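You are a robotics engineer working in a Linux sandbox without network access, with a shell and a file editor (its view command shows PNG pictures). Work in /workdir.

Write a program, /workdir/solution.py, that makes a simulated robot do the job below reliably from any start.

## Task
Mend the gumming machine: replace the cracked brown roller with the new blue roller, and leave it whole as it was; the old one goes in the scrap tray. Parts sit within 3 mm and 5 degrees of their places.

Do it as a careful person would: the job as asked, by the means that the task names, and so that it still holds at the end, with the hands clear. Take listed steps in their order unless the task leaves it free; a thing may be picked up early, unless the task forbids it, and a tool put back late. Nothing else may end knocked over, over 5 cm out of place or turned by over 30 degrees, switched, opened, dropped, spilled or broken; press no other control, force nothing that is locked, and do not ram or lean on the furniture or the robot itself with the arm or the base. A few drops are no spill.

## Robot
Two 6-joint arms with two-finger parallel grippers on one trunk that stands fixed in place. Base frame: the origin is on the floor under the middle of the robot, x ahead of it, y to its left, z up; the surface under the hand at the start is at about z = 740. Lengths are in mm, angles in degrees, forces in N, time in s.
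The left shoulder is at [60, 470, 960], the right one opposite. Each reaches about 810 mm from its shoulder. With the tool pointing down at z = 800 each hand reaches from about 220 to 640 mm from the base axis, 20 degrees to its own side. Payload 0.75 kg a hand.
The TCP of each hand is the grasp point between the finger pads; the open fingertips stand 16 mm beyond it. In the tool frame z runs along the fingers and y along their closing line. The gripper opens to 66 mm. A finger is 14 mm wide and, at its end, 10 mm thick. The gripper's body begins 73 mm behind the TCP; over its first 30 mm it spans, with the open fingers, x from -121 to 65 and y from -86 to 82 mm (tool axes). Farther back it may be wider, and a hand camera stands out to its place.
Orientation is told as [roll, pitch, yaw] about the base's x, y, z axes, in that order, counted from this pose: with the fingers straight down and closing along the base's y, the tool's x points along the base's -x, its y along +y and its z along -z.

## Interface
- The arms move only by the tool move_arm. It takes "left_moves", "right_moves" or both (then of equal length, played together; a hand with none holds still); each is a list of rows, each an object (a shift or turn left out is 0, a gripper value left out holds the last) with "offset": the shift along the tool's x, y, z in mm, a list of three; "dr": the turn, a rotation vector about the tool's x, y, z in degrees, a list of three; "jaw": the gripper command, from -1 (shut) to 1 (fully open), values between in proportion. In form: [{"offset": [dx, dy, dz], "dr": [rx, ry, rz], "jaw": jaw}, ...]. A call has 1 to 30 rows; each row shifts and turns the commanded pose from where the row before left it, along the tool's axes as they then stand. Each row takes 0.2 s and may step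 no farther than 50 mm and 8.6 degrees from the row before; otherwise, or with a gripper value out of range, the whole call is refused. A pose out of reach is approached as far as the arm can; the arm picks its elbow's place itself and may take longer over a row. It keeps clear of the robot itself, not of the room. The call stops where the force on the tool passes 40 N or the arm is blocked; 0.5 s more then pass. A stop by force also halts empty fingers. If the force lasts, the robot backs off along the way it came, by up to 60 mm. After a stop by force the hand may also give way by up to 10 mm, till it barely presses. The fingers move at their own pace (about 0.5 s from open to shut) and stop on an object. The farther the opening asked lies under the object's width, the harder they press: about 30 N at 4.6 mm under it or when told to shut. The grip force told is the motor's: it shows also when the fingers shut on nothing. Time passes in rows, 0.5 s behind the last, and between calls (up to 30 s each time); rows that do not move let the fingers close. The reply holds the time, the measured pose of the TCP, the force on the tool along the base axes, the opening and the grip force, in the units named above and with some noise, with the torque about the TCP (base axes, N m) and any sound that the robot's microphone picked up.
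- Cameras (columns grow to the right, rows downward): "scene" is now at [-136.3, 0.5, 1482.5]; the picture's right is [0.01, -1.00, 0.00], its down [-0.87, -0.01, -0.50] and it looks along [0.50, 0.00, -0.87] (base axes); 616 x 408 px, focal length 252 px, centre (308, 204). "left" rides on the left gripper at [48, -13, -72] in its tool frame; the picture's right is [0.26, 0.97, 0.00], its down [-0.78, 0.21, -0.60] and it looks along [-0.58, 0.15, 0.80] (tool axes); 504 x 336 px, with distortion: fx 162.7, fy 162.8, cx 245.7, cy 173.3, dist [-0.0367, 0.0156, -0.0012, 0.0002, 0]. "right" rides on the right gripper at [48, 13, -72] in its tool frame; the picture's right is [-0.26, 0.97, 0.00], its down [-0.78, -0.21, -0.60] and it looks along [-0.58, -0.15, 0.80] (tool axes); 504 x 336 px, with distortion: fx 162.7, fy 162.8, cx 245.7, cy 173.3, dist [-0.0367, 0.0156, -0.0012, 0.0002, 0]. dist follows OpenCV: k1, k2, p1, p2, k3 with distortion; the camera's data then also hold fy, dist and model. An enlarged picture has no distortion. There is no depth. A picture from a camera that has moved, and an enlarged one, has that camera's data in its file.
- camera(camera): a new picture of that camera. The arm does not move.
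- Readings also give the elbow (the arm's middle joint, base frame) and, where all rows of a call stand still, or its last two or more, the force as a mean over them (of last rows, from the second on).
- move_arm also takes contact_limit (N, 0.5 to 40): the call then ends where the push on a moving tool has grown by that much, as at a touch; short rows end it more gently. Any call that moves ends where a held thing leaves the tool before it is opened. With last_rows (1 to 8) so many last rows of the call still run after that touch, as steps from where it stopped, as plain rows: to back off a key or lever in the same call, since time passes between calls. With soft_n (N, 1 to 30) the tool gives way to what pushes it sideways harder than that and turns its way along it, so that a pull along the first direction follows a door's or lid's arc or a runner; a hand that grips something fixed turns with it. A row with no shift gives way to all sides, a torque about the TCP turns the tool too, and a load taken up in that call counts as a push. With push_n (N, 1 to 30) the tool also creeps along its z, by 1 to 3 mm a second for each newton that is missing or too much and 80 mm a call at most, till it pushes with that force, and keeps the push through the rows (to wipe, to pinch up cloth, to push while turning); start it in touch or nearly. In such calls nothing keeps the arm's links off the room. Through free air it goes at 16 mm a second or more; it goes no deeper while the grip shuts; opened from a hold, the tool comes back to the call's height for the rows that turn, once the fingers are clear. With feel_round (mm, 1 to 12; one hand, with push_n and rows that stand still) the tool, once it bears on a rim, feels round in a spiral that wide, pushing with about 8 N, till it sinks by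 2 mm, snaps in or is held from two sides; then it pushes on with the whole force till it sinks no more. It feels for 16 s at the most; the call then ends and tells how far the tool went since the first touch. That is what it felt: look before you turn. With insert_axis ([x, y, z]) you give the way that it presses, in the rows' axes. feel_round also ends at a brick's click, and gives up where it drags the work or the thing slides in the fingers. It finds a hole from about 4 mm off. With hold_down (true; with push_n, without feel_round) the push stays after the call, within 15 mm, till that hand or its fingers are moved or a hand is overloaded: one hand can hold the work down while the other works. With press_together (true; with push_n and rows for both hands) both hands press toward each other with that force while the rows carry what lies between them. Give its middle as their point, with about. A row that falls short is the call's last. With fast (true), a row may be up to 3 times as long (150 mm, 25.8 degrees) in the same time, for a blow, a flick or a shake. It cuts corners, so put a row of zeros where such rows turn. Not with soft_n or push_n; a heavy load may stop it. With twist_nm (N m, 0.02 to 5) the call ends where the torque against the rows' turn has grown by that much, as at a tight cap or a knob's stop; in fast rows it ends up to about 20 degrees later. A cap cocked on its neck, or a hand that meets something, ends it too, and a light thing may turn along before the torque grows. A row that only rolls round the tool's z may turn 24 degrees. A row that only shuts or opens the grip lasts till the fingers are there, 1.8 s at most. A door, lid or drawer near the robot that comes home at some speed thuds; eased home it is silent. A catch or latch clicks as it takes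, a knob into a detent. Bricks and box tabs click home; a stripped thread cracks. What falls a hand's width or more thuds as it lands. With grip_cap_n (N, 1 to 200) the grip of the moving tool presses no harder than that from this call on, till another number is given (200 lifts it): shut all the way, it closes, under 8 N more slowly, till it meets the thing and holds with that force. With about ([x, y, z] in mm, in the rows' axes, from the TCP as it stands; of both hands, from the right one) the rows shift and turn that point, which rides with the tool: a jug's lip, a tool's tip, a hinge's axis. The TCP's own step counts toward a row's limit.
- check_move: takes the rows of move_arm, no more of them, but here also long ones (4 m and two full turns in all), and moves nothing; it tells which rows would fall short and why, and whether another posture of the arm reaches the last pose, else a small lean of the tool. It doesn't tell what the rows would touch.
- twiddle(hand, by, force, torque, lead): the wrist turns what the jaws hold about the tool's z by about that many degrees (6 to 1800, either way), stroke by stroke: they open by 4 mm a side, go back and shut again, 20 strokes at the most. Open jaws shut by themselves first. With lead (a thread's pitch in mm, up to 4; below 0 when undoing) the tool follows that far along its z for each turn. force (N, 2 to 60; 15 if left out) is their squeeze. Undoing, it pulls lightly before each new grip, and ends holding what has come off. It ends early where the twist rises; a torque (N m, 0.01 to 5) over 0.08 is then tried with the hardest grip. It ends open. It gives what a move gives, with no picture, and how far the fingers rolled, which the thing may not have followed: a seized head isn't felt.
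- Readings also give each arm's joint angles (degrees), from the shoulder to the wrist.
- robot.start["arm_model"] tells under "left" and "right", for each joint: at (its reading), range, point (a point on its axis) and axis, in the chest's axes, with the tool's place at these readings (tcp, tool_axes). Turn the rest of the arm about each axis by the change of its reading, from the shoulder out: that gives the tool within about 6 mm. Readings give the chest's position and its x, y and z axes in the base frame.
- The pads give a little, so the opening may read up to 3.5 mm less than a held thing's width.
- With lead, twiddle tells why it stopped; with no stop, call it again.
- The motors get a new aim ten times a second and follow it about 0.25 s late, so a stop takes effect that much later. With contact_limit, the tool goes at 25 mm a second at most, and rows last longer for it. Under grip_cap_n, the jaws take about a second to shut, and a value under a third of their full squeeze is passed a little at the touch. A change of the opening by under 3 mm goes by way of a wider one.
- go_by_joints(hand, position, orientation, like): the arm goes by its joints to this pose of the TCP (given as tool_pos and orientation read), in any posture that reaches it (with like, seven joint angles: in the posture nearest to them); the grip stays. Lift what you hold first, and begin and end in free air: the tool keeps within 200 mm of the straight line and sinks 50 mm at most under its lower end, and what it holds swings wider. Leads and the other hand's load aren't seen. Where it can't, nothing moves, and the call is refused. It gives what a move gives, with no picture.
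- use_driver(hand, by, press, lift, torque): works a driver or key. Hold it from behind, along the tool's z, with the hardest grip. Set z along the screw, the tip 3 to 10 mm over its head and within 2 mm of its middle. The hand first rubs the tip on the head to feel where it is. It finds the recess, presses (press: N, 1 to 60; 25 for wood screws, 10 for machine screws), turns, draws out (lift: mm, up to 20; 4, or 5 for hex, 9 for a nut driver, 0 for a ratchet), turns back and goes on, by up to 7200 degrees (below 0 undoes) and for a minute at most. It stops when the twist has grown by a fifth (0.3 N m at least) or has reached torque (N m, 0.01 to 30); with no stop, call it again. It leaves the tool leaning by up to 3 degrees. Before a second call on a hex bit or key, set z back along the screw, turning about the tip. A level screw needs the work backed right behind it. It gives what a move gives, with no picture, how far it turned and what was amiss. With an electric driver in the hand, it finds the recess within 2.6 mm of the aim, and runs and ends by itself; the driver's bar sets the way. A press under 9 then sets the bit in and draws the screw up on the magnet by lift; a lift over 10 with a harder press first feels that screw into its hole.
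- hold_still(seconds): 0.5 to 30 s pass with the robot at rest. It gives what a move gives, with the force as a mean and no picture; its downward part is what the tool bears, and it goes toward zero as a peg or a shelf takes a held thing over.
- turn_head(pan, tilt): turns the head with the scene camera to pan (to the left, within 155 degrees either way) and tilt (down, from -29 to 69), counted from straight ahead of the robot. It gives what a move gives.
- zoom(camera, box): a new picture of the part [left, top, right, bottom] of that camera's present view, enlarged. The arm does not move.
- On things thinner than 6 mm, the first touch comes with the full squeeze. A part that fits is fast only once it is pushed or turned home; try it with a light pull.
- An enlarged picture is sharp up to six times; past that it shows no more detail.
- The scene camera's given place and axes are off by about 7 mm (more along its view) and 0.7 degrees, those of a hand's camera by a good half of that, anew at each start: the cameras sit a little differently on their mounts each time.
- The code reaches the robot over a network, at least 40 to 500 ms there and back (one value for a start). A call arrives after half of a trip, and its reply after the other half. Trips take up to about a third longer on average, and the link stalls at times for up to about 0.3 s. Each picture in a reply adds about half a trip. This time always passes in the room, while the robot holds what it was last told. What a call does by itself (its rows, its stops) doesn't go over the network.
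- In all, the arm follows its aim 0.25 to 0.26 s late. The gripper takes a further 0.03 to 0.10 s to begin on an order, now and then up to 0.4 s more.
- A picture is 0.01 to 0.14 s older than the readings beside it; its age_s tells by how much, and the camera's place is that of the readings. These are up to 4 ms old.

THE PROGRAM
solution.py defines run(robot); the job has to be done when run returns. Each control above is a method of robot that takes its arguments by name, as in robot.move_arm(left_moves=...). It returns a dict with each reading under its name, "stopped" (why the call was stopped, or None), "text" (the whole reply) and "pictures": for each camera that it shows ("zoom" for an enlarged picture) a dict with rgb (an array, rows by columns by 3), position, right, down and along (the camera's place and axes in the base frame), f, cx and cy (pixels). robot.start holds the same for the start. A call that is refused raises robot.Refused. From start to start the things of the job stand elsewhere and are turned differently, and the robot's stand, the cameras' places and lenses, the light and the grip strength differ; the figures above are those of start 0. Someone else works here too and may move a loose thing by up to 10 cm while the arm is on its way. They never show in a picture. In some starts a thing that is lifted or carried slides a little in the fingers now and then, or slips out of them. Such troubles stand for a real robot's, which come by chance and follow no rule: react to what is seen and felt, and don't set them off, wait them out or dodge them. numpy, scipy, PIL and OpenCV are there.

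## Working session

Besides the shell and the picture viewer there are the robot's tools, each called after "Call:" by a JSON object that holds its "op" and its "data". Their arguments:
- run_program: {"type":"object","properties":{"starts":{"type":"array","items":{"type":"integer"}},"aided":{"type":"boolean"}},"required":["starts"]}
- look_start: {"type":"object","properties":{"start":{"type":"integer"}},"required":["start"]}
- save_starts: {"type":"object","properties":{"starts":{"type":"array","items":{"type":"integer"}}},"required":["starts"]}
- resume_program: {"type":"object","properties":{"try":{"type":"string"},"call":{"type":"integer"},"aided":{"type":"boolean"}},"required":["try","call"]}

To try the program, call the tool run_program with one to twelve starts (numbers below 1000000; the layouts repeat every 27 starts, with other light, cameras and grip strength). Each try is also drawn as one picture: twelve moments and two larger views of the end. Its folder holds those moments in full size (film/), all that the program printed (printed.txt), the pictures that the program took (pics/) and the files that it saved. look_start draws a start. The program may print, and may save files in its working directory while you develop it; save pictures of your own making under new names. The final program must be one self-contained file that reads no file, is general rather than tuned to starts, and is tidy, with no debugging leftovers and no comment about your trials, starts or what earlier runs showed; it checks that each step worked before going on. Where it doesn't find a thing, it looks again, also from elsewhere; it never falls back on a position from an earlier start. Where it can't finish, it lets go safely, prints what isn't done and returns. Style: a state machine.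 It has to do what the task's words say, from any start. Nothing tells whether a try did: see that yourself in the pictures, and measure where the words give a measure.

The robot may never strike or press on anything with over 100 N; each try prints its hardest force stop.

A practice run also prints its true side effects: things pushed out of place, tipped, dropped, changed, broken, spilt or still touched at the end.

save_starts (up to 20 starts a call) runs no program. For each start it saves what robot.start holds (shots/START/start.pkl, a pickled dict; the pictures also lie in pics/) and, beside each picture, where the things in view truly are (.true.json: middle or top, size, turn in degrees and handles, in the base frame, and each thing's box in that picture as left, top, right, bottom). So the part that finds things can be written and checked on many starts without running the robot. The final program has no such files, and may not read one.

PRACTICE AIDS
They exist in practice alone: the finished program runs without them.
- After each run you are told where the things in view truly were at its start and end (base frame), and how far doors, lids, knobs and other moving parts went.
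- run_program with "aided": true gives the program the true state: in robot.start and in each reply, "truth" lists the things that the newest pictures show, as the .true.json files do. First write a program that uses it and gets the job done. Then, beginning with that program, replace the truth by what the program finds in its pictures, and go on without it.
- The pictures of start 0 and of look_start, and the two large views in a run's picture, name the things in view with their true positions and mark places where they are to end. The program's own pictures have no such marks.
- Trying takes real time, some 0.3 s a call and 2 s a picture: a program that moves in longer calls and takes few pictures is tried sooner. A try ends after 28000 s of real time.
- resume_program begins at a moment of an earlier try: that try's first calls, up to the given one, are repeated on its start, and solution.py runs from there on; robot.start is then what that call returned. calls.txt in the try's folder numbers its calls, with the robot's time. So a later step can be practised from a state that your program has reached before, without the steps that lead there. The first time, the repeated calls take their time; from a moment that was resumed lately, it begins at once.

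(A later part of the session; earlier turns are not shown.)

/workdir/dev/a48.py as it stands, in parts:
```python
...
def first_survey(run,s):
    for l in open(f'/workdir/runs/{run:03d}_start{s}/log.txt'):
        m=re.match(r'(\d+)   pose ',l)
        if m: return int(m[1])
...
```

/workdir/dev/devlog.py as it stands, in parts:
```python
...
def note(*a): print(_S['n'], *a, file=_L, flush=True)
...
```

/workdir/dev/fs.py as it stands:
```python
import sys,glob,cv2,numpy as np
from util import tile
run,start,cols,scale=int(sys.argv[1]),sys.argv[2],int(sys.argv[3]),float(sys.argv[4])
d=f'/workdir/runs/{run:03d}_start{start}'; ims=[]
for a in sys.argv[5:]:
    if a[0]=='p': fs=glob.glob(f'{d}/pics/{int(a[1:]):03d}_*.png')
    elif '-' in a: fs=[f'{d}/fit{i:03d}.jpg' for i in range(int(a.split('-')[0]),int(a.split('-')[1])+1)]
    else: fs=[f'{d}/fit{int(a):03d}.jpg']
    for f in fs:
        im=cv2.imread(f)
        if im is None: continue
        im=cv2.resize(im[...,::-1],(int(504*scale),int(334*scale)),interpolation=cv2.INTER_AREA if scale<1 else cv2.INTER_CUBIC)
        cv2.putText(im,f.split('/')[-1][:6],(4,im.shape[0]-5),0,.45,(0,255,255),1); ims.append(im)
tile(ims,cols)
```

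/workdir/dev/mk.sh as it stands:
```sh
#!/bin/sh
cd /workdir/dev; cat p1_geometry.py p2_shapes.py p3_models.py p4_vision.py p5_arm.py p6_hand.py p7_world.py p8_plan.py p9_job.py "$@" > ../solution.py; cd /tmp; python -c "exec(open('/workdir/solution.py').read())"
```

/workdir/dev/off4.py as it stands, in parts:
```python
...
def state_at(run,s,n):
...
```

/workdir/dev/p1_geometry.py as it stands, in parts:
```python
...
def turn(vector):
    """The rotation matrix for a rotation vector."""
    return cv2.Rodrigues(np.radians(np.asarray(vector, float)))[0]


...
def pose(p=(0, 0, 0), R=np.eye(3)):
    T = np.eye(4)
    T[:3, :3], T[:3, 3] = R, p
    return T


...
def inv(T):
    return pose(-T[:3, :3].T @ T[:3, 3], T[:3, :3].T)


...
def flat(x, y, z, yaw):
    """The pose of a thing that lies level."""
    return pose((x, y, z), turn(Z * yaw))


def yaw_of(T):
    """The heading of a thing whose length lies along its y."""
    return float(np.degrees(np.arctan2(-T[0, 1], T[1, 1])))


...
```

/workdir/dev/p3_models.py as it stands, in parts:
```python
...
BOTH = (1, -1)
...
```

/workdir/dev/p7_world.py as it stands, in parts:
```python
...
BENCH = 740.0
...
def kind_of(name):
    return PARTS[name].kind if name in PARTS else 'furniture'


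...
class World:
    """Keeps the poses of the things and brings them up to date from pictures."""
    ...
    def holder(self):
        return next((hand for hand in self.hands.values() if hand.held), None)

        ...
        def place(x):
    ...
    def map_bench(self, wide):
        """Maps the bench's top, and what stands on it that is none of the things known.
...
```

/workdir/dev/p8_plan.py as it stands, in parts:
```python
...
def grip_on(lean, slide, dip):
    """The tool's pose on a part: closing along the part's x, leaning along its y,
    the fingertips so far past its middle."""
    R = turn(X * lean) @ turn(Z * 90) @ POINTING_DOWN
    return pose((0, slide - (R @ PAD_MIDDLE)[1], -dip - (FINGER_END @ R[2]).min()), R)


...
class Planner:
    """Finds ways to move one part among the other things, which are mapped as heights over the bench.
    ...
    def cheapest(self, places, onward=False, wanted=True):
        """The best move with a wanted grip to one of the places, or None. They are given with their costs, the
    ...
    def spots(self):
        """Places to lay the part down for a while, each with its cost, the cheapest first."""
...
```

```bash
cd /workdir/dev; grep -a -E "^[0-9]+ ([A-Z]{3}| move|  pose pipe)" ../runs/032_start21/log.txt | sed -E "s/ +/ /g" | grep -v -E "GRASP|LIFT|CARRY|HEARD|CHOOSE|RELEASE" | cut -c1-190 | head -90
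```

```text
0 PREPARE 
4 CALIBRATE 
12 SURVEY 
19 pose pipe [ 32.2 -467. 34.6] 13.3 
19 move pipe right cost 22.3 take [ 33.9 -455.4 47.1 110.4 -29.7 15.4] put [-167.1 73.8 25.8 90. -15.8 8.1] 1.0s
19 REACH ('pipe', 'right')
25 move pipe right cost 23.3 take [ 17.7 -474.2 60.2 89.2 -35.9 7.7] put [-167. 60.7 26.4 90. -15.3 16.1] 0.7s
25 REACH ('pipe', 'right')
29 move pipe right cost 14.4 take [ -6.4 -478.4 64.8 145.2 30.6 29.9] put [-167.3 -3.4 21.6 90. -8.4 44.1] 4.2s
29 REACH ('pipe', 'right')
34 move pipe right cost 27.0 take [ 9.2 -502.6 94.4 39.8 -35.6 17.5] put [-167.3 -268.4 25.9 90. -11.2 44.1] 0.5s
34 REACH ('pipe', 'right')
38 move pipe right cost 14.5 take [ -12.2 -473.7 65.4 155.8 40.3 26.6] put [-167.3 -3.4 21.6 90. -8.4 44.1] 4.0s
38 REACH ('pipe', 'right')
44 move pipe right cost 23.2 take [ 3.6 -464.3 64.5 56.5 -42.3 -12.9] put [-167. 60.7 26.4 90. -15.3 16.1] 0.8s
44 REACH ('pipe', 'right')
49 move pipe right cost 14.3 take [ -12.1 -468.6 64.7 152.3 35.5 26.1] put [-167.3 -3.4 21.6 90. -8.4 44.1] 2.9s
49 REACH ('pipe', 'right')
54 move pipe right cost 17.7 take [ -29.7 -461.7 63.6 172.2 37.8 28.5] put [-164.8 71.6 20.7 90. -16.8 44.1] 4.0s
54 REACH ('pipe', 'right')
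58 move pipe right cost 14.2 take [ -29.7 -461.3 64.1 171.1 37. 29.2] put [-167.3 -3.4 21.6 90. -8.4 44.1] 3.0s
58 REACH ('pipe', 'right')
64 move pipe right cost 14.4 take [ -34.2 -471.5 75.3 161.1 40.6 24.3] put [-167.4 -15.4 21.6 90. -8.4 44.1] 4.1s
64 REACH ('pipe', 'right')
68 move pipe right cost 18.1 take [ -23.1 -490.8 95. 23.3 -37.6 22.5] put [-172.9 -298.4 21.6 90. 8.8 43.9] 4.5s
68 REACH ('pipe', 'right')
72 move pipe right cost 14.4 take [ -36.5 -472.8 73.8 159.2 40.4 24.5] put [-167.4 -15.4 21.6 90. -8.4 44.1] 4.2s
72 REACH ('pipe', 'right')
77 move pipe right cost 15.0 take [ -24. -462.3 63.7 8.6 -36.4 32. ] put [-170. 86.6 19.4 90. 0.2 44. ] 0.5s
77 REACH ('pipe', 'right')
82 move pipe right cost 14.5 take [ -21.3 -456.4 70.2 4. -31.2 30.3] put [-170. 86.6 19.4 90. 0.2 44. ] 0.5s
82 REACH ('pipe', 'right')
86 move pipe right cost 13.9 take [ -25.7 -449.7 73.2 3.1 -40.8 23.6] put [-170. 88.6 20.1 90. 0.1 30. ] 0.6s
86 REACH ('pipe', 'right')
90 move pipe right cost 16.8 take [ -38.4 -469.8 126.5 -178.1 45.5 18. ] put [-140.1 -312.6 21.9 100. -6.7 43.2] 2.9s
90 REACH ('pipe', 'right')
97 move pipe right cost 14.2 take [ -19.7 -453.4 80.6 3.5 -41.8 19.9] put [-170. 86.6 19.4 90. 0.2 44. ] 0.4s
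97 REACH ('pipe', 'right')
102 move pipe right cost 15.6 take [ -34.5 -462.5 115.2 -178.8 41.1 15.5] put [-142.7 -297.8 21.9 100. -6.7 43.2] 5.6s
102 REACH ('pipe', 'right')
108 move pipe right cost 13.8 take [ -17.2 -440.4 52.5 0.8 -43.2 20.8] put [-169.9 81.6 19.4 90. 0.2 44. ] 3.6s
108 REACH ('pipe', 'right')
114 move pipe right cost 15.6 take [ -33.3 -461.8 113.4 -179. 40.9 15.5] put [-142.7 -297.8 21.9 100. -6.7 43.2] 3.8s
114 REACH ('pipe', 'right')
120 move pipe right cost 17.5 take [ -17.3 -468.5 107.5 14. -42.2 12.5] put [-172.9 -298.4 21.6 90. 8.8 43.9] 4.3s
120 REACH ('pipe', 'right')
124 move pipe right cost 21.3 take [ -1.8 -449.3 90. 28. -40.2 6.3] put [-150.4 -283.9 20.7 100. 9.8 47.2] 4.6s
124 REACH ('pipe', 'right')
129 move pipe right cost 14.5 take [ -15.5 -458.8 84.1 175.6 40.3 24.3] put [-145.2 -283. 21.9 100. -6.7 43.2] 2.8s
129 REACH ('pipe', 'right')
134 move pipe right cost 13.6 take [ -29.2 -451.8 71.8 178. 38.7 26.6] put [-170.1 74.6 21.9 90. 0.2 44. ] 4.3s
134 REACH ('pipe', 'right')
140 move pipe right cost 13.6 take [ -30. -453.5 76.6 178.2 37.4 18.3] put [-170.1 74.6 21.9 90. 0.2 44. ] 3.1s
140 REACH ('pipe', 'right')
146 move pipe right cost 13.2 take [ -29.4 -447.8 68. 177. 36.5 26.3] put [-170. 71.6 21.9 90. 0.2 44. ] 2.9s
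146 REACH ('pipe', 'right')
152 move pipe right cost 13.1 take [ -29.4 -457.5 63.1 177.9 35.9 22.9] put [-170. 71.6 21.9 90. 0.2 44. ] 3.1s
152 REACH ('pipe', 'right')
160 move pipe right cost 13.6 take [ -34.4 -467.1 67.2 178.3 39.9 27.1] put [-170.1 74.6 21.9 90. 0.2 44. ] 4.1s
160 REACH ('pipe', 'right')
166 move pipe right cost 19.5 take [ -22.5 -484.9 86. 15.4 -41.4 21.7] put [-172.4 -298.4 19.1 90. 8.8 43.9] 4.9s
166 REACH ('pipe', 'right')
171 move pipe right cost 26.5 take [ -13.1 -485.5 84.1 34. -42. 14.1] put [-167.2 -267.4 26.4 90. -12.6 37.1] 0.6s
171 REACH ('pipe', 'right')
175 move pipe right cost 15.1 take [ -23.4 -479.1 72.1 159.4 42.4 25.1] put [-167.5 -28.4 21.6 90. -8.4 44.1] 3.4s
175 REACH ('pipe', 'right')
180 move pipe right cost 14.9 take [ -35.6 -476. 74.8 154.6 40.2 22.4] put [-167.5 -28.4 21.6 90. -8.4 44.1] 3.9s
180 REACH ('pipe', 'right')
184 move pipe right cost 14.9 take [ -35.1 -473.7 75.9 162.4 41.3 24. ] put [-167.5 -28.4 21.6 90. -8.4 44.1] 2.9s
184 REACH ('pipe', 'right')
192 move pipe right cost 19.1 take [ -42.5 -493.9 120.6 170.1 45.5 18.2] put [-167.7 -73.4 21.6 90. -8.4 44.1] 3.3s
192 REACH ('pipe', 'right')
195 move pipe right cost 15.5 take [ -24. -464. 68.5 3.8 -39.2 22.1] put [-170.1 74.6 19.4 90. 0.2 44. ] 0.7s
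195 REACH ('pipe', 'right')
200 move pipe right cost 14.7 take [ -38.1 -470.8 79.6 165.6 41.2 22.9] put [-167.5 -28.4 21.6 90. -8.4 44.1] 3.7s
200 REACH ('pipe', 'right')
205 move pipe right cost 16.0 take [ -15.9 -467.8 67.9 17.2 -33.2 29.4] put [-170.1 74.6 19.4 90. 0.2 44. ] 0.5s
205 REACH ('pipe', 'right')
210 move pipe right cost 27.1 take [ -8. -486.2 87.8 35.9 -37.4 17.3] put [-167.3 -268.4 25.9 90. -11.2 44.1] 0.7s
210 REACH ('pipe', 'right')
214 move pipe right cost 15.7 take [ -22. -477.5 93.2 162.6 42.4 19.6] put [-167.5 -43.4 21.6 90. -8.4 44.1] 3.1s
214 REACH ('pipe', 'right')
220 move pipe right cost 14.3 take [ -7.7 -452.3 62.2 17.5 -34.1 21.5] put [-170. 86.6 19.4 90. 0.2 44. ] 0.4s
220 REACH ('pipe', 'right')
226 move pipe right cost 19.3 take [ -26.7 -494.4 116.2 165.9 45.9 19.2] put [-167.7 -73.4 21.6 90. -8.4 44.1] 5.0s
226 REACH ('pipe', 'right')
230 move pipe right cost 13.5 take [ -31.8 -450.9 63.1 179.7 39.6 28.8] put [-170. 71.6 21.9 90. 0.2 44. ] 2.9s
230 REACH ('pipe', 'right')
238 move pipe right cost 14.8 take [ -34.4 -465.6 78. 172.8 41.4 26.2] put [-145.2 -283. 21.9 100. -6.7 43.2] 3.0s
238 REACH ('pipe', 'right')
```

```bash
cd /workdir/dev; cat > edge.py <<'E'
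MOST_MOVES = 16
_done, _covers, _plan, _grips_for = World.done, World.covers, plan, grips_for
World.done = lambda s, n: True if _S.get('short') and kind_of(n) == 'roller' else _done(s, n)
World.covers = lambda s, o, n: False if _S.get('short') and kind_of(o) == 'roller' else _covers(s, o, n)
def plan(world, name, to_goal, booked):
    global grips_for
    if name == 'steel roller' and not _S.get('short') and not world.holder():
        _S['short'] = True
        def grips_for(name, tight):
            grips = [pose(R=turn(Y * r)) @ pose(R=turn(Z * f)) @ grip_on(lean, slide, 4) for r in (-40, -34, 34, 40) for f in (0, 180) for lean in (-8, 0, 8, 16, 23) for slide in (-25, 0, 25)]
            return np.array(grips), np.zeros(len(grips)), np.array([np.eye(4)])
        P = Planner(world, 'pipe', {}, None, True); P.finishing = P.taking.min(1); grips_for = _grips_for
        m = P.cheapest([(c, T @ pose(Z * 7, turn(Y * side * 74))) for c, T in P.spots() for side in BOTH])
        note('FLIPPING', bool(m)); booked.clear()
        if m: return m
        name, to_goal = 'pipe', True
    return _plan(world, name, to_goal, booked)
E
./mk.sh devlog.py edge.py
```

```text
(no output)
```

Call:
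{"op": "run_program", "data": {"starts": [21,1,5,9], "aided": true}}

```text
start 21: the program ran to its end; ended at 491 s after 283 calls; force stops 0; side effects: none; picture: runs/033_start21/film.png
truly, at the start (base frame, mm): new blue roller middle [333.0, 252.0, 770.0], turned -92.0 degrees; steel roller middle [452.0, -55.0, 819.0], turned -90.0 degrees; gum pipe middle [452.0, -55.0, 853.0], turned -90.0 degrees; keeper cap middle [452.0, 50.0, 874.0], turned -90.0 degrees; keeper cap middle [452.0, -160.0, 874.0], turned -90.0 degrees; cracked brown roller middle [452.0, -55.0, 786.0], turned -90.0 degrees; scrap top [500.0, -290.0, 744.0], turned -84.0 degrees; roller rest middle [408.0, 250.0, 750.0], turned -92.0 degrees; scrap tray middle [500.0, -290.0, 757.0], turned -84.0 degrees; leaflet middle [742.0, 32.0, 873.0], turned -92.0 degrees
truly, at the end (base frame, mm): new blue roller middle [333.0, 252.0, 770.0], turned -92.0 degrees; steel roller middle [452.0, -55.0, 819.0], turned -90.0 degrees; gum pipe middle [452.0, -55.0, 853.0], turned -90.0 degrees; keeper cap middle [452.0, 50.0, 874.0], turned -90.0 degrees; keeper cap middle [452.0, -160.0, 874.0], turned -90.0 degrees; cracked brown roller middle [452.0, -55.0, 786.0], turned -90.0 degrees; scrap top [500.0, -290.0, 744.0], turned -84.0 degrees; test plate middle [377.0, -533.0, 749.0], turned -90.0 degrees; head clamp bar middle [502.0, -533.0, 746.0], turned -90.0 degrees; roller rest middle [408.0, 250.0, 750.0], turned -92.0 degrees; scrap tray middle [500.0, -290.0, 757.0], turned -84.0 degrees
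The machine is whole again with the blue roller in it, and the brown one is in the scrap tray.
calls 283 cpu 136

start 1: the program ran to its end; ended at 609 s after 347 calls; force stops 0; side effects: none; picture: runs/033_start1/film.png
truly, at the start (base frame, mm): new blue roller middle [370.0, 186.0, 759.0], turned -96.0 degrees; steel roller middle [452.0, 45.0, 819.0], turned -90.0 degrees; gum pipe middle [452.0, 45.0, 853.0], turned -90.0 degrees; keeper cap middle [452.0, 150.0, 874.0], turned -90.0 degrees; keeper cap middle [452.0, -60.0, 874.0], turned -90.0 degrees; cracked brown roller middle [452.0, 45.0, 786.0], turned -90.0 degrees; scrap top [462.0, -211.0, 744.0], turned -102.0 degrees; scrap tray middle [462.0, -211.0, 757.0], turned -102.0 degrees; roller rest middle [468.0, 353.0, 750.0], turned -96.0 degrees; test plate middle [377.0, -433.0, 749.0], turned -90.0 degrees; head clamp bar middle [502.0, -433.0, 746.0], turned -90.0 degrees
truly, at the end (base frame, mm): new blue roller middle [370.0, 186.0, 759.0], turned -96.0 degrees; steel roller middle [452.0, 45.0, 819.0], turned -90.0 degrees; gum pipe middle [452.0, 44.0, 853.0], turned -90.0 degrees; keeper cap middle [452.0, 150.0, 874.0], turned -90.0 degrees; keeper cap middle [452.0, -60.0, 874.0], turned -90.0 degrees; cracked brown roller middle [452.0, 45.0, 786.0], turned -90.0 degrees; scrap top [462.0, -211.0, 744.0], turned -102.0 degrees; test plate middle [377.0, -433.0, 749.0], turned -90.0 degrees; roller rest middle [468.0, 353.0, 750.0], turned -96.0 degrees; head clamp bar middle [502.0, -433.0, 746.0], turned -90.0 degrees
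The machine is whole again with the blue roller in it, and the brown one is in the scrap tray.
calls 347 cpu 135

start 5: the program ran to its end; ended at 438 s after 283 calls; force stops 0; side effects: none; picture: runs/033_start5/film.png
truly, at the start (base frame, mm): new blue roller middle [327.0, 170.0, 766.0], turned 96.0 degrees; steel roller middle [452.0, -55.0, 819.0], turned -90.0 degrees; gum pipe middle [452.0, -55.0, 853.0], turned -90.0 degrees; keeper cap middle [452.0, 50.0, 874.0], turned -90.0 degrees; keeper cap middle [452.0, -160.0, 874.0], turned -90.0 degrees; cracked brown roller middle [452.0, -55.0, 786.0], turned -90.0 degrees; scrap top [506.0, -305.0, 744.0], turned -89.0 degrees; roller rest middle [399.0, 278.0, 750.0], turned -91.0 degrees; leaflet middle [688.0, 50.0, 873.0], turned -81.0 degrees; scrap tray middle [506.0, -305.0, 757.0], turned -89.0 degrees
truly, at the end (base frame, mm): new blue roller middle [327.0, 170.0, 766.0], turned 96.0 degrees; steel roller middle [452.0, -55.0, 819.0], turned -90.0 degrees; gum pipe middle [452.0, -55.0, 853.0], turned -90.0 degrees; keeper cap middle [452.0, 50.0, 874.0], turned -90.0 degrees; keeper cap middle [452.0, -160.0, 874.0], turned -90.0 degrees; cracked brown roller middle [452.0, -55.0, 786.0], turned -90.0 degrees; scrap top [506.0, -305.0, 744.0], turned -89.0 degrees; test plate middle [377.0, -533.0, 749.0], turned -90.0 degrees; roller rest middle [399.0, 278.0, 750.0], turned -91.0 degrees; head clamp bar middle [502.0, -533.0, 746.0], turned -90.0 degrees; scrap tray middle [506.0, -305.0, 757.0], turned -89.0 degrees
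The machine is whole again with the blue roller in it, and the brown one is in the scrap tray.
calls 283 cpu 121

start 9: the program ran to its end; ended at 485 s after 300 calls; force stops 0; side effects: none; picture: runs/033_start9/film.png
truly, at the start (base frame, mm): new blue roller middle [425.0, 198.0, 767.0], turned -18.0 degrees; steel roller middle [452.0, -55.0, 819.0], turned -90.0 degrees; gum pipe middle [452.0, -55.0, 853.0], turned -90.0 degrees; keeper cap middle [452.0, 50.0, 874.0], turned -90.0 degrees; keeper cap middle [452.0, -160.0, 874.0], turned -90.0 degrees; cracked brown roller middle [452.0, -55.0, 786.0], turned -90.0 degrees; scrap top [517.0, -299.0, 744.0], turned -107.0 degrees; roller rest middle [446.0, 228.0, 750.0], turned -108.0 degrees; scrap tray middle [517.0, -299.0, 757.0], turned -107.0 degrees; leaflet middle [756.0, 42.0, 873.0], turned -92.0 degrees; test plate middle [377.0, -533.0, 749.0], turned -90.0 degrees
truly, at the end (base frame, mm): new blue roller middle [425.0, 198.0, 767.0], turned -18.0 degrees; steel roller middle [452.0, -55.0, 819.0], turned -90.0 degrees; gum pipe middle [452.0, -55.0, 853.0], turned -90.0 degrees; keeper cap middle [452.0, 50.0, 874.0], turned -90.0 degrees; keeper cap middle [452.0, -160.0, 874.0], turned -90.0 degrees; cracked brown roller middle [452.0, -55.0, 786.0], turned -90.0 degrees; scrap top [517.0, -299.0, 744.0], turned -107.0 degrees; test plate middle [377.0, -533.0, 749.0], turned -90.0 degrees; head clamp bar middle [502.0, -533.0, 746.0], turned -90.0 degrees; roller rest middle [446.0, 228.0, 750.0], turned -108.0 degrees
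The machine is whole again with the blue roller in it, and the brown one is in the scrap tray.
calls 300 cpu 138
```

```bash
cd /workdir/dev; for s in 21 1 5 9; do echo == $s; grep -a -E "^[0-9]+ (SETBACK|FLIP|STOP| move pipe|  pose pipe)" ../runs/033_start$s/log.txt | sed -E "s/ +/ /g" | uniq -f1 | cut -c1-170 | head -16; done
```

```text
== 21
18 pose pipe [ 0. 0. 113.] 0.2 err[0. 0. 0. 0.]
95 move pipe right cost 3.8 take [ 0. -10.1 123.2 90.2 -0. 8. ] put [-120. -25.1 19.2 90. 0. 8. ] 10.1s
137 pose pipe [-120.3 -15.9 9. ] 0.1 err[-0.3 0.1 0. -0.1]
137 FLIPPING False
137 move pipe right cost 1.7 take [-120.3 -26. 19.2 90.1 0. 8. ] put [ 0. -10.1 123.2 90.2 -0. 8. ] 0.3s
192 pose pipe [ 0. 0.9 113. ] 0.2 err[0. 0.9 0. 0. ]
== 1
18 pose pipe [ 0. 0. 113.] -0.0 err[0. 0. 0. 0.]
89 move pipe left cost 4.8 take [ 0. 10.1 123.2 -90. -0. -8. ] put [-131.8 -20. 19.2 -80. 1.4 -7.9] 14.5s
130 pose pipe [-131.5 -28.4 9. ] 10.0 err[-0.5 -0.4 0. 0.1]
130 FLIPPING False
130 move pipe left cost 1.9 take [-133.3 -18.4 19.2 -80. 1.4 -7.9] put [ 0. 10.1 123.2 -90. -0. -8. ] 0.3s
217 pose pipe [ 0. -0.4 113. ] -0.0 err[0. 0.6 0. 0. ]
== 5
18 pose pipe [ 0. 0. 113.] 0.3 err[0. 0. 0. 0.]
93 move pipe right cost 3.9 take [ 0. 1.9 123.2 90.3 -0. 8. ] put [-120. -28.1 19.2 90. 0. 8. ] 8.2s
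132 pose pipe [-115.1 -30. 9. ] 0.1 err[-0.1 0. 0. -0.2]
132 FLIPPING False
132 move pipe right cost 2.4 take [-115.1 -28.1 19.2 90.1 0. 8. ] put [ 0. 1.9 123.2 90.3 -0. 8. ] 0.3s
189 pose pipe [ 0. 0.2 113. ] 0.3 err[0. 0.2 0. 0. ]
== 9
18 pose pipe [ 0. 0. 113.] -0.3 err[0. 0. 0. 0.]
98 move pipe right cost 7.0 take [ -0. 1.9 123.2 89.7 -0. 8. ] put [-130. -223.1 19.2 90. -0. 8. ] 11.5s
140 pose pipe [-130.1 -223.7 9. ] -0.1 err[-0.1 -0.7 0. 0.2]
140 FLIPPING False
140 move pipe right cost 3.2 take [-130.1 -221.9 19.2 89.9 -0. 8. ] put [ -0. 1.9 123.2 89.7 -0. 8. ] 0.3s
201 pose pipe [ -0. 0.1 113. ] -0.3 err[-0. 0.1 0. 0. ]
```

```bash
cd /workdir/dev; cat > edge.py <<'E'
MOST_MOVES = 16
_done, _covers, _plan, _grips_for = World.done, World.covers, plan, grips_for
World.done = lambda s, n: True if _S.get('short') and kind_of(n) == 'roller' else _done(s, n)
World.covers = lambda s, o, n: False if _S.get('short') and kind_of(o) == 'roller' else _covers(s, o, n)
def flip_plan(world):
    global grips_for
    def grips_for(name, tight):
        grips = [pose(R=turn(Y * r)) @ pose(R=turn(Z * f)) @ grip_on(lean, slide, 4) for r in (-42, -36, -30, 30, 36, 42) for f in (0, 180) for lean in (-8, 0, 8, 16, 23) for slide in (-25, 0, 25)]
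        return np.array(grips), np.zeros(len(grips)), np.array([np.eye(4)])
    P = Planner(world, 'pipe', {}, None, True); P.finishing = P.taking.min(1); grips_for = _grips_for
    return P.cheapest([(c, T @ pose(Z * 7, turn(Y * side * 74))) for c, T in P.spots() for side in BOTH])
def plan(world, name, to_goal, booked):
    if name == 'pipe' and not _S.get('short') and not world.holder():
        m = flip_plan(world); note('FLIPPING', bool(m)); booked.clear()
        if m: return m
    if name == 'pipe' and not _S.get('short') and world.holder(): return None
    if name == 'steel roller' and not _S.get('short') and not world.holder():
        _S['short'] = True; name, to_goal = 'pipe', False; _S['job'].regrip = True
    return _plan(world, name, to_goal, booked)
E
cat > a84.py <<'E'
exec(open('a48.py').read().split("if __name__")[0])
import time
_S={}; exec(open('edge.py').read())
def show(m):
    if not m: return 'None'
    d=lambda T: np.r_[(M@T)[:3,3],yaw_of(T),np.degrees(np.arcsin(T[2,:2]))].round().astype(int).tolist()
    return '%s %s %.0f take %s put %s'%(m.name,m.hand.side[0],m.cost,d(W.poses[m.name]@m.taken@m.grip),d(m.place@m.grip))
runs=[(25,k) for k in (109,110,111,112,113,114,115,116,117,118,125)]+[(23,k) for k in (65,66)]+[(24,k) for k in (67,68,69,70,72,73,108)]
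for run,s in runs[int(sys.argv[1])::2][:6]:
    D,W=state_at(run,s,first_survey(run,s)); W.bench=None; W.map_bench(D['wide']); M=inv(W.poses['machine']); booked={}
    for n in ('left cap','right cap'):
        m=_plan(W,n,False,booked); W.poses[m.name]=m.place
    m=flip_plan(W); print(s,s%27,'flip',show(m),flush=True)
    if m:
        W.poses['pipe']=flat(*m.place[:2,3],BENCH+14,yaw_of(m.place))@pose(R=turn(Y*90))
        t=time.time(); m=_plan(W,'pipe',False,{}); print('    back',show(m),'%.0fs'%(time.time()-t),flush=True)
E
(python a84.py 0 > o0.txt & python a84.py 1 > o1.txt; wait); cat o0.txt o1.txt
```

```text
109 1 flip pipe r 14 take [-8, -23, 122, 90, -6, -42] put [-138, -129, 27, 80, -7, 32]
    back pipe r 20 take [-139, -129, 25, 80, -7, 26] put [-155, -38, 28, 90, -7, -24] 20s
111 3 flip pipe r 10 take [8, -25, 124, 89, -18, 36] put [-136, 24, 27, 70, -18, -38]
    back pipe r 22 take [-131, 37, 24, 70, -13, -38] put [-129, 18, 29, 80, -16, 12] 19s
113 5 flip pipe r 12 take [-8, -22, 122, 90, 0, -42] put [-154, -232, 26, 90, 0, 32]
    back pipe r 19 take [-154, -205, 26, 90, 14, 26] put [-135, -160, 28, 90, 15, -24] 18s
115 7 flip pipe r 12 take [-8, -22, 122, 90, 0, -42] put [-138, -143, 26, 80, 0, 32]
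    back pipe r 22 take [-139, -143, 25, 80, 0, 26] put [-155, -82, 27, 90, 0, -24] 14s
117 9 flip pipe r 10 take [-8, 27, 122, 90, -6, -42] put [-133, -168, 27, 90, -7, 32]
    back pipe r 19 take [-135, -180, 25, 90, 0, 26] put [-105, 15, 27, 90, 0, -24] 21s
125 17 flip pipe l 11 take [-8, -28, 122, -89, 0, 42] put [49, 181, 26, -10, 0, -32]
    back pipe l 20 take [25, 185, 25, -10, 7, -26] put [-105, -4, 27, -90, 7, 24] 15s
110 2 flip pipe r 14 take [7, -25, 125, 90, -20, 30] put [-137, -51, 26, 70, -16, -44]
    back pipe r 21 take [-127, -26, 24, 70, -6, -38] put [-137, -13, 28, 90, -8, 12] 23s
112 4 flip pipe r 10 take [-8, 27, 122, 90, -6, -42] put [-143, -153, 27, 90, -7, 32]
    back pipe r 20 take [-145, -176, 25, 90, 7, 26] put [-145, -146, 27, 90, 7, -24] 20s
114 6 flip pipe l 14 take [-8, 23, 122, -90, -6, 42] put [-163, 188, 27, -90, -7, -32]
    back pipe l 21 take [-164, 175, 25, -90, -7, -26] put [-165, -20, 28, -90, -7, 24] 11s
116 8 flip pipe l 9 take [-8, -27, 122, -89, -6, 42] put [58, 182, 27, -10, -7, -32]
    back pipe l 23 take [9, 192, 24, -10, -6, -38] put [32, 201, 28, -170, -8, 12] 12s
118 10 flip pipe l 11 take [-8, 22, 122, -90, 0, 42] put [-138, 143, 26, -80, 0, -32]
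    back pipe l 20 take [-139, 143, 25, -80, 0, -26] put [-105, 37, 27, -90, 0, 24] 18s
65 11 flip pipe r 10 take [8, -25, 124, 90, -18, 36] put [-133, -9, 27, 80, -18, -38]
    back pipe r 21 take [-125, 30, 24, 80, -6, -38] put [-137, -31, 28, 90, -8, 12] 21s
```

```bash
cd /workdir/dev; ./mk.sh devlog.py edge.py
```

```text
(no output)
```

Call:
{"op": "run_program", "data": {"starts": [21,3,8,11], "aided": true}}

```text
start 21: the program ran to its end; ended at 798 s after 429 calls; force stops 0; side effects: none; picture: runs/034_start21/film.png
truly, at the start (base frame, mm): new blue roller middle [333.0, 252.0, 770.0], turned -92.0 degrees; steel roller middle [452.0, -55.0, 819.0], turned -90.0 degrees; gum pipe middle [452.0, -55.0, 853.0], turned -90.0 degrees; keeper cap middle [452.0, 50.0, 874.0], turned -90.0 degrees; keeper cap middle [452.0, -160.0, 874.0], turned -90.0 degrees; cracked brown roller middle [452.0, -55.0, 786.0], turned -90.0 degrees; scrap top [500.0, -290.0, 744.0], turned -84.0 degrees; roller rest middle [408.0, 250.0, 750.0], turned -92.0 degrees; scrap tray middle [500.0, -290.0, 757.0], turned -84.0 degrees; leaflet middle [742.0, 32.0, 873.0], turned -92.0 degrees
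truly, at the end (base frame, mm): new blue roller middle [333.0, 252.0, 770.0], turned -92.0 degrees; steel roller middle [452.0, -55.0, 819.0], turned -90.0 degrees; gum pipe middle [452.0, -54.0, 853.0], turned -90.0 degrees; keeper cap middle [452.0, 50.0, 874.0], turned -90.0 degrees; keeper cap middle [452.0, -160.0, 874.0], turned -90.0 degrees; cracked brown roller middle [452.0, -55.0, 786.0], turned -90.0 degrees; scrap top [500.0, -290.0, 744.0], turned -84.0 degrees; test plate middle [377.0, -533.0, 749.0], turned -90.0 degrees; head clamp bar middle [502.0, -533.0, 746.0], turned -90.0 degrees; roller rest middle [408.0, 250.0, 750.0], turned -92.0 degrees; scrap tray middle [500.0, -290.0, 757.0], turned -84.0 degrees
The machine is whole again with the blue roller in it, and the brown one is in the scrap tray.
calls 429 cpu 255

start 3: the program ran to its end; ended at 666 s after 416 calls; force stops 0; side effects: none; picture: runs/034_start3/film.png
truly, at the start (base frame, mm): new blue roller middle [400.0, 179.0, 767.0], turned 27.0 degrees; steel roller middle [452.0, -105.0, 819.0], turned -90.0 degrees; gum pipe middle [452.0, -105.0, 853.0], turned -90.0 degrees; keeper cap middle [452.0, 0.0, 874.0], turned -90.0 degrees; keeper cap middle [452.0, -210.0, 874.0], turned -90.0 degrees; cracked brown roller middle [452.0, -105.0, 786.0], turned -90.0 degrees; scrap top [442.0, -386.0, 744.0], turned -92.0 degrees; scrap tray middle [442.0, -386.0, 757.0], turned -92.0 degrees; roller rest middle [463.0, 178.0, 750.0], turned -79.0 degrees; leaflet middle [750.0, -160.0, 873.0], turned -98.0 degrees
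truly, at the end (base frame, mm): new blue roller middle [400.0, 179.0, 767.0], turned 27.0 degrees; steel roller middle [452.0, -105.0, 819.0], turned -90.0 degrees; gum pipe middle [452.0, -104.0, 853.0], turned -90.0 degrees; keeper cap middle [452.0, 0.0, 874.0], turned -91.0 degrees; keeper cap middle [452.0, -210.0, 874.0], turned -90.0 degrees; cracked brown roller middle [452.0, -105.0, 786.0], turned -90.0 degrees; scrap top [442.0, -386.0, 744.0], turned -92.0 degrees; test plate middle [377.0, -583.0, 749.0], turned -90.0 degrees; scrap tray middle [442.0, -386.0, 757.0], turned -92.0 degrees; head clamp bar middle [502.0, -583.0, 746.0], turned -90.0 degrees
lay: stopped in row 2 (right hand): the held thing left the tool; the commanded pose is now the measured one
The machine is whole again with the blue roller in it, and the brown one is in the scrap tray.
calls 416 cpu 196

start 8: the program ran to its end; ended at 320 s after 175 calls; force stops 0; side effects: none; picture: runs/034_start8/film.png
truly, at the start (base frame, mm): new blue roller middle [351.0, 90.0, 758.0], turned 107.0 degrees; steel roller middle [452.0, 45.0, 819.0], turned -90.0 degrees; gum pipe middle [452.0, 45.0, 853.0], turned -90.0 degrees; keeper cap middle [452.0, 150.0, 874.0], turned -90.0 degrees; keeper cap middle [452.0, -60.0, 874.0], turned -90.0 degrees; cracked brown roller middle [452.0, 45.0, 786.0], turned -90.0 degrees; scrap top [416.0, -224.0, 744.0], turned -92.0 degrees; scrap tray middle [416.0, -224.0, 757.0], turned -92.0 degrees; roller rest middle [437.0, 373.0, 750.0], turned -80.0 degrees
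truly, at the end (base frame, mm): new blue roller middle [351.0, 90.0, 758.0], turned 107.0 degrees; steel roller middle [452.0, 45.0, 819.0], turned -90.0 degrees; gum pipe middle [483.0, 221.0, 754.0], turned -10.0 degrees; keeper cap middle [327.0, -31.0, 752.0], turned -89.0 degrees; keeper cap middle [351.0, -121.0, 752.0], turned -89.0 degrees; cracked brown roller middle [452.0, 45.0, 786.0], turned -90.0 degrees; scrap top [416.0, -224.0, 744.0], turned -92.0 degrees; test plate middle [377.0, -433.0, 749.0], turned -90.0 degrees; roller rest middle [437.0, 373.0, 750.0], turned -80.0 degrees; head clamp bar middle [502.0, -433.0, 746.0], turned -90.0 degrees; scrap tray middle [416.0, -224.0, 757.0], turned -92.0 degrees; tail clamp bar middle [557.0, -455.0, 747.0], turned -90.0 degrees
choose: no way is free to go on with the steel roller
choose: no way is free to go on with the pipe
choose: no way is free to go on with the pipe
choose: no way is free to go on with the pipe
choose: no way is free to go on with the pipe
choose: no way is free to go on with the pipe
choose: no way is free to go on with the pipe
choose: no way is free to go on with the pipe
choose: no way is free to go on with the pipe
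choose: no way is free to go on with the pipe
choose: no way is free to go on with the pipe
choose: no way is free to go on with the pipe
choose: no way is free to go on with the pipe
Not done: the pipe, the left cap, the right cap
calls 175 cpu 121

start 11: the program ran to its end; ended at 989 s after 463 calls; force stops 0; side effects: none; picture: runs/034_start11/film.png
truly, at the start (base frame, mm): new blue roller middle [469.0, 263.0, 767.0], turned -11.0 degrees; steel roller middle [452.0, -55.0, 819.0], turned -90.0 degrees; gum pipe middle [452.0, -55.0, 853.0], turned -90.0 degrees; keeper cap middle [452.0, 50.0, 874.0], turned -90.0 degrees; keeper cap middle [452.0, -160.0, 874.0], turned -90.0 degrees; cracked brown roller middle [452.0, -55.0, 786.0], turned -90.0 degrees; scrap top [430.0, -303.0, 744.0], turned -82.0 degrees; roller rest middle [448.0, 261.0, 750.0], turned -97.0 degrees; scrap tray middle [430.0, -303.0, 757.0], turned -82.0 degrees
truly, at the end (base frame, mm): new blue roller middle [469.0, 263.0, 767.0], turned -11.0 degrees; steel roller middle [452.0, -55.0, 819.0], turned -90.0 degrees; gum pipe middle [452.0, -55.0, 853.0], turned -90.0 degrees; keeper cap middle [452.0, 50.0, 874.0], turned -90.0 degrees; keeper cap middle [452.0, -160.0, 874.0], turned -90.0 degrees; cracked brown roller middle [452.0, -55.0, 786.0], turned -90.0 degrees; scrap top [430.0, -303.0, 744.0], turned -82.0 degrees; test plate middle [377.0, -533.0, 749.0], turned -90.0 degrees; scrap tray middle [430.0, -303.0, 757.0], turned -82.0 degrees; head clamp bar middle [502.0, -533.0, 746.0], turned -90.0 degrees; roller rest middle [448.0, 261.0, 750.0], turned -97.0 degrees; tail clamp bar middle [557.0, -555.0, 747.0], turned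 -90.0 degrees
carry: stopped in row 10 (left hand): the held thing left the tool; the commanded pose is now the measured one
reach: the pipe isn't where it was
The machine is whole again with the blue roller in it, and the brown one is in the scrap tray.
calls 463 cpu 254
```

```bash
cd /workdir/dev; for s in 21 3 8 11; do echo == $s; grep -a -E "^[0-9]+ (SETBACK|FLIP|STOP| move (pipe|steel)|  pose pipe)" ../runs/034_start$s/log.txt | sed -E "s/ +/ /g" | uniq -f1 | cut -c1-150 | head -22; done; python fs.py 34 8 2 1.2 $(ls ../runs/034_start8/pics/*.png | sed -E 's/.*\/([0-9]+)_.*/\1/' | sort -n | tail -32 | head -4 | sed 's/^0*/p/')
```

```text
== 21
18 pose pipe [ 0. 0. 113.] 0.2 err[0. 0. 0. 0.]
100 FLIPPING True
100 move pipe left cost 11.7 take [ -8.5 -1.9 122.4 -89.8 41.5 -8. ] put [ 33. 171.3 26.7 -10. 2.5 -32.8] 0.5s
144 pose pipe [ 31. 159. 8.9] 78.3 err[ 3. -0. -5.1 0. ] tilt 88/90
144 move pipe left cost 25.2 take [ -5.3 172. 20.3 -11.8 3.2 -25.4] put [-105. 23.2 27.6 -90. 23.7 -8.1] 9.8s
153 move pipe left cost 19.7 take [ 33.6 164.8 25.5 -11.4 1.3 -33.6] put [-155.2 -1.8 27.6 -90. 23.7 -8.1] 10.3s
175 pose pipe [-114.1 283.2 182.5] 14.9 err[-1.1 1.2 0.5 0.7] tilt 39/35
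196 pose pipe [-150.3 -3.5 17.3] -0.6 err[-5.3 -0.5 8.3 0.2] tilt 40/0
196 move pipe right cost 9.7 take [-147. -0.5 28.6 89.3 -16. 0. ] put [-124.7 -12. 19.7 90. 24. -0.1] 11.8s
202 move pipe right cost 10.2 take [-144.8 1.8 21.7 89. -12.3 0.3] put [-124.7 -12. 19.7 90. 24. -0.1] 8.9s
208 move pipe right cost 10.1 take [-145.8 4.7 19.6 89.1 -6.2 0.6] put [-124.7 -12. 19.7 90. 24. -0.1] 9.7s
214 move pipe right cost 7.9 take [-144.3 5.7 19.1 88.8 -10.9 -0.4] put [-122.4 -12. 20.4 90. 12. -0. ] 13.9s
218 move pipe right cost 6.0 take [-145.3 -7.1 18.6 89. -8.8 5.8] put [-120. -25.1 21.7 90. 0. 8. ] 11.6s
222 move pipe right cost 5.2 take [-146.3 -7.4 17.1 89.2 -1.7 6.8] put [-120. -25.1 21.7 90. 0. 8. ] 3.0s
262 pose pipe [-119.8 -19.2 9. ] 0.3 err[ 0.2 -0.2 0. 0. ]
262 move pipe right cost 1.7 take [-119.8 -29.4 19.2 90.3 -0. 8. ] put [ 0. -10.1 123.2 90.2 -0. 8. ] 0.1s
322 pose pipe [ 0. 0.4 113. ] 0.2 err[ 0. -0.6 0. 0. ]
== 3
18 pose pipe [ 0. 0. 113.] -0.4 err[0. 0. 0. 0.]
93 FLIPPING True
93 move pipe right cost 10.4 take [ 6.6 -24.3 124.5 89.6 -28.7 16. ] put [-123.1 22.5 25.6 80. 44.8 9.3] 0.5s
139 pose pipe [-108.9 46.6 16.8] -8.3 err[-1.9 0.6 2.8 -2.8] tilt 74/90
139 move pipe right cost 16.8 take [-112.3 49.6 26. 83.4 22.1 1.1] put [-137.9 46.9 25.9 90. -11.9 7.9] 12.9s
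143 move pipe right cost 19.7 take [-113.9 51.7 24.9 85. 34.5 3.4] put [-137.4 46.9 28.4 90. -11.9 7.9] 14.7s
184 pose pipe [-144.5 42.9 11.4] 0.2 err[-1.5 -0.1 2.4 -0.4] tilt 40/0
184 move pipe right cost 10.1 take [-150. 45.9 21.7 90.4 28. -0.1] put [-137.6 33. 20.4 90. -12. -0.1] 11.0s
218 STOP stopped in row 2 (right hand): the held thing left the tool; the commanded pose is now the measured one
218 SETBACK stopped in row 2 (right hand): the held thing left the tool; the commanded pose is now the measured one
225 pose pipe [-145.2 24.4 8.9] -6.3 err[-0.2 -0.6 -0.1 0.1]
225 move pipe right cost 5.0 take [-145. 26.3 19. 83.7 0.8 8. ] put [-120. 46.9 19.2 90. -0.1 8. ] 0.7s
270 pose pipe [-120.5 47.1 9. ] -0.2 err[-0.5 0.1 0. 0.2]
270 move pipe right cost 1.4 take [-120.5 48.9 19.2 89.8 -0. 8. ] put [ 0. 1.9 123.2 89.6 0. 8. ] 0.2s
325 pose pipe [ -0. 0.4 113. ] -0.4 err[-0. -0.6 0. 0. ]
== 8
18 pose pipe [ 0. 0. 113.] -1.0 err[0. 0. 0. 0.]
92 FLIPPING True
92 move pipe left cost 8.2 take [ -8.5 -26.9 122.4 -91. 41.5 -8. ] put [ 57.6 182.4 26.7 -10. 3.2 -32.7] 0.3s
136 pose pipe [ 37.2 183.7 -6.3] 82.3 err[ 6.2 7.7 -20.3 3.3] tilt 74/90
136 SETBACK no way is free to go on with the steel roller
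139 pose pipe [ 36.9 183.8 -6.5] 82.3 err[ 5.9 7.8 -20.5 3.2] tilt 74/90
139 SETBACK no way is free to go on with the pipe
142 pose pipe [ 36.8 183.9 -6.7] 82.2 err[ 5.8 7.9 -20.7 3.2] tilt 74/90
142 SETBACK no way is free to go on with the pipe
145 pose pipe [ 36.8 183.9 -6.8] 82.2 err[ 5.8 7.9 -20.8 3.2] tilt 74/90
145 SETBACK no way is free to go on with the pipe
148 pose pipe [ 36.8 183.9 -6.9] 82.2 err[ 5.8 7.9 -20.9 3.1] tilt 74/90
148 SETBACK no way is free to go on with the pipe
151 pose pipe [ 36.9 184. -7. ] 82.2 err[ 5.9 8. -21. 3.1] tilt 74/90
151 SETBACK no way is free to go on with the pipe
154 pose pipe [ 37. 184. -7.1] 82.2 err[ 6. 8. -21.1 3.1] tilt 74/90
154 SETBACK no way is free to go on with the pipe
157 pose pipe [ 37. 184. -7.2] 82.2 err[ 6. 8. -21.2 3.1] tilt 74/90
157 SETBACK no way is free to go on with the pipe
160 pose pipe [ 37. 184. -7.3] 82.2 err[ 6. 8. -21.3 3.1] tilt 74/90
160 SETBACK no way is free to go on with the pipe
163 pose pipe [ 37.1 184. -7.4] 82.2 err[ 6.1 8. -21.4 3.1] tilt 74/90
== 11
18 pose pipe [ 0. 0. 113.] -0.3 err[0. 0. 0. 0.]
39 STOP stopped in row 10 (left hand): the held thing left the tool; the commanded pose is now the measured one
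39 SETBACK stopped in row 10 (left hand): the held thing left the tool; the commanded pose is now the measured one
47 pose pipe [ 0. 0. 113.] -0.3 err[0. 0. 0. 0.]
87 FLIPPING True
87 move pipe left cost 11.6 take [ -8.5 -26.9 122.4 -90.3 41.5 -8. ] put [-86.8 188.1 26.7 180. -8.2 31.6] 0.4s
133 pose pipe [-61.6 195.3 17.8] -92.2 err[-5.6 -0.7 3.8 1.1] tilt 74/90
133 move pipe left cost 21.0 take [-76.6 192. 28.9 175.1 2.5 21.6] put [-162. 58.9 25.8 -90. 11.8 8.1] 8.4s
139 move pipe left cost 21.1 take [-84.5 193.1 24. 176.1 -7. 21.3] put [-145. -56.9 27.6 -90. 23.8 -7.9] 7.9s
146 move pipe left cost 20.7 take [-57.7 199.3 24.3 175. 0.6 -14.2] put [-36.2 199.2 26.7 -10. -3.9 -23.6] 7.6s
150 move pipe left cost 24.0 take [-71.6 190.9 23. 176.7 2.1 27.4] put [-152. 14.4 26.7 -80. 23.6 4.2] 7.7s
156 move pipe left cost 20.5 take [-57.6 198.5 23.4 175.1 0.5 -12.6] put [-36.2 199.2 26.7 -10. -3.9 -23.6] 8.4s
161 move pipe left cost 24.5 take [-71.6 190.7 22.6 176.5 1.9 27.8] put [-152. 14.4 26.7 -80. 23.6 4.2] 9.2s
206 pose pipe [-147.9 31. 15. ] 10.8 err[-3.9 -1. 6. 0.1] tilt 40/0
206 move pipe left cost 10.9 take [-141.8 17.9 26.9 -78.9 -14.1 -10. ] put [-145.1 -43.9 20.6 -90. 23.8 -7.9] 9.5s
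237 pose pipe [-124.8 296.2 179.7] 14.0 err[ 0.2 -2.8 0.7 0.3] tilt 1/36
258 pose pipe [-131.5 -30.4 9. ] -0.4 err[-0.5 -0.4 0. -0.1]
258 move pipe right cost 1.8 take [-131.5 -28.5 19.2 89.6 0. 8. ] put [ -0. 1.9 123.2 89.7 -0. 8. ] 0.1s
264 SETBACK the pipe isn't where it was
272 pose pipe [-176.2 -75.1 8.9] -0.5 err[-0.2 -0.1 -0.1 -0.2]
272 move pipe right cost 2.7 take [-176.2 -73.2 19.1 89.5 0. 8. ] put [ -0. 1.9 123.2 89.7 -0. 8. ] 0.2s
325 pose pipe [ 0. -0.5 113. ] -0.3 err[ 0. -0.5 0. 0. ]
```

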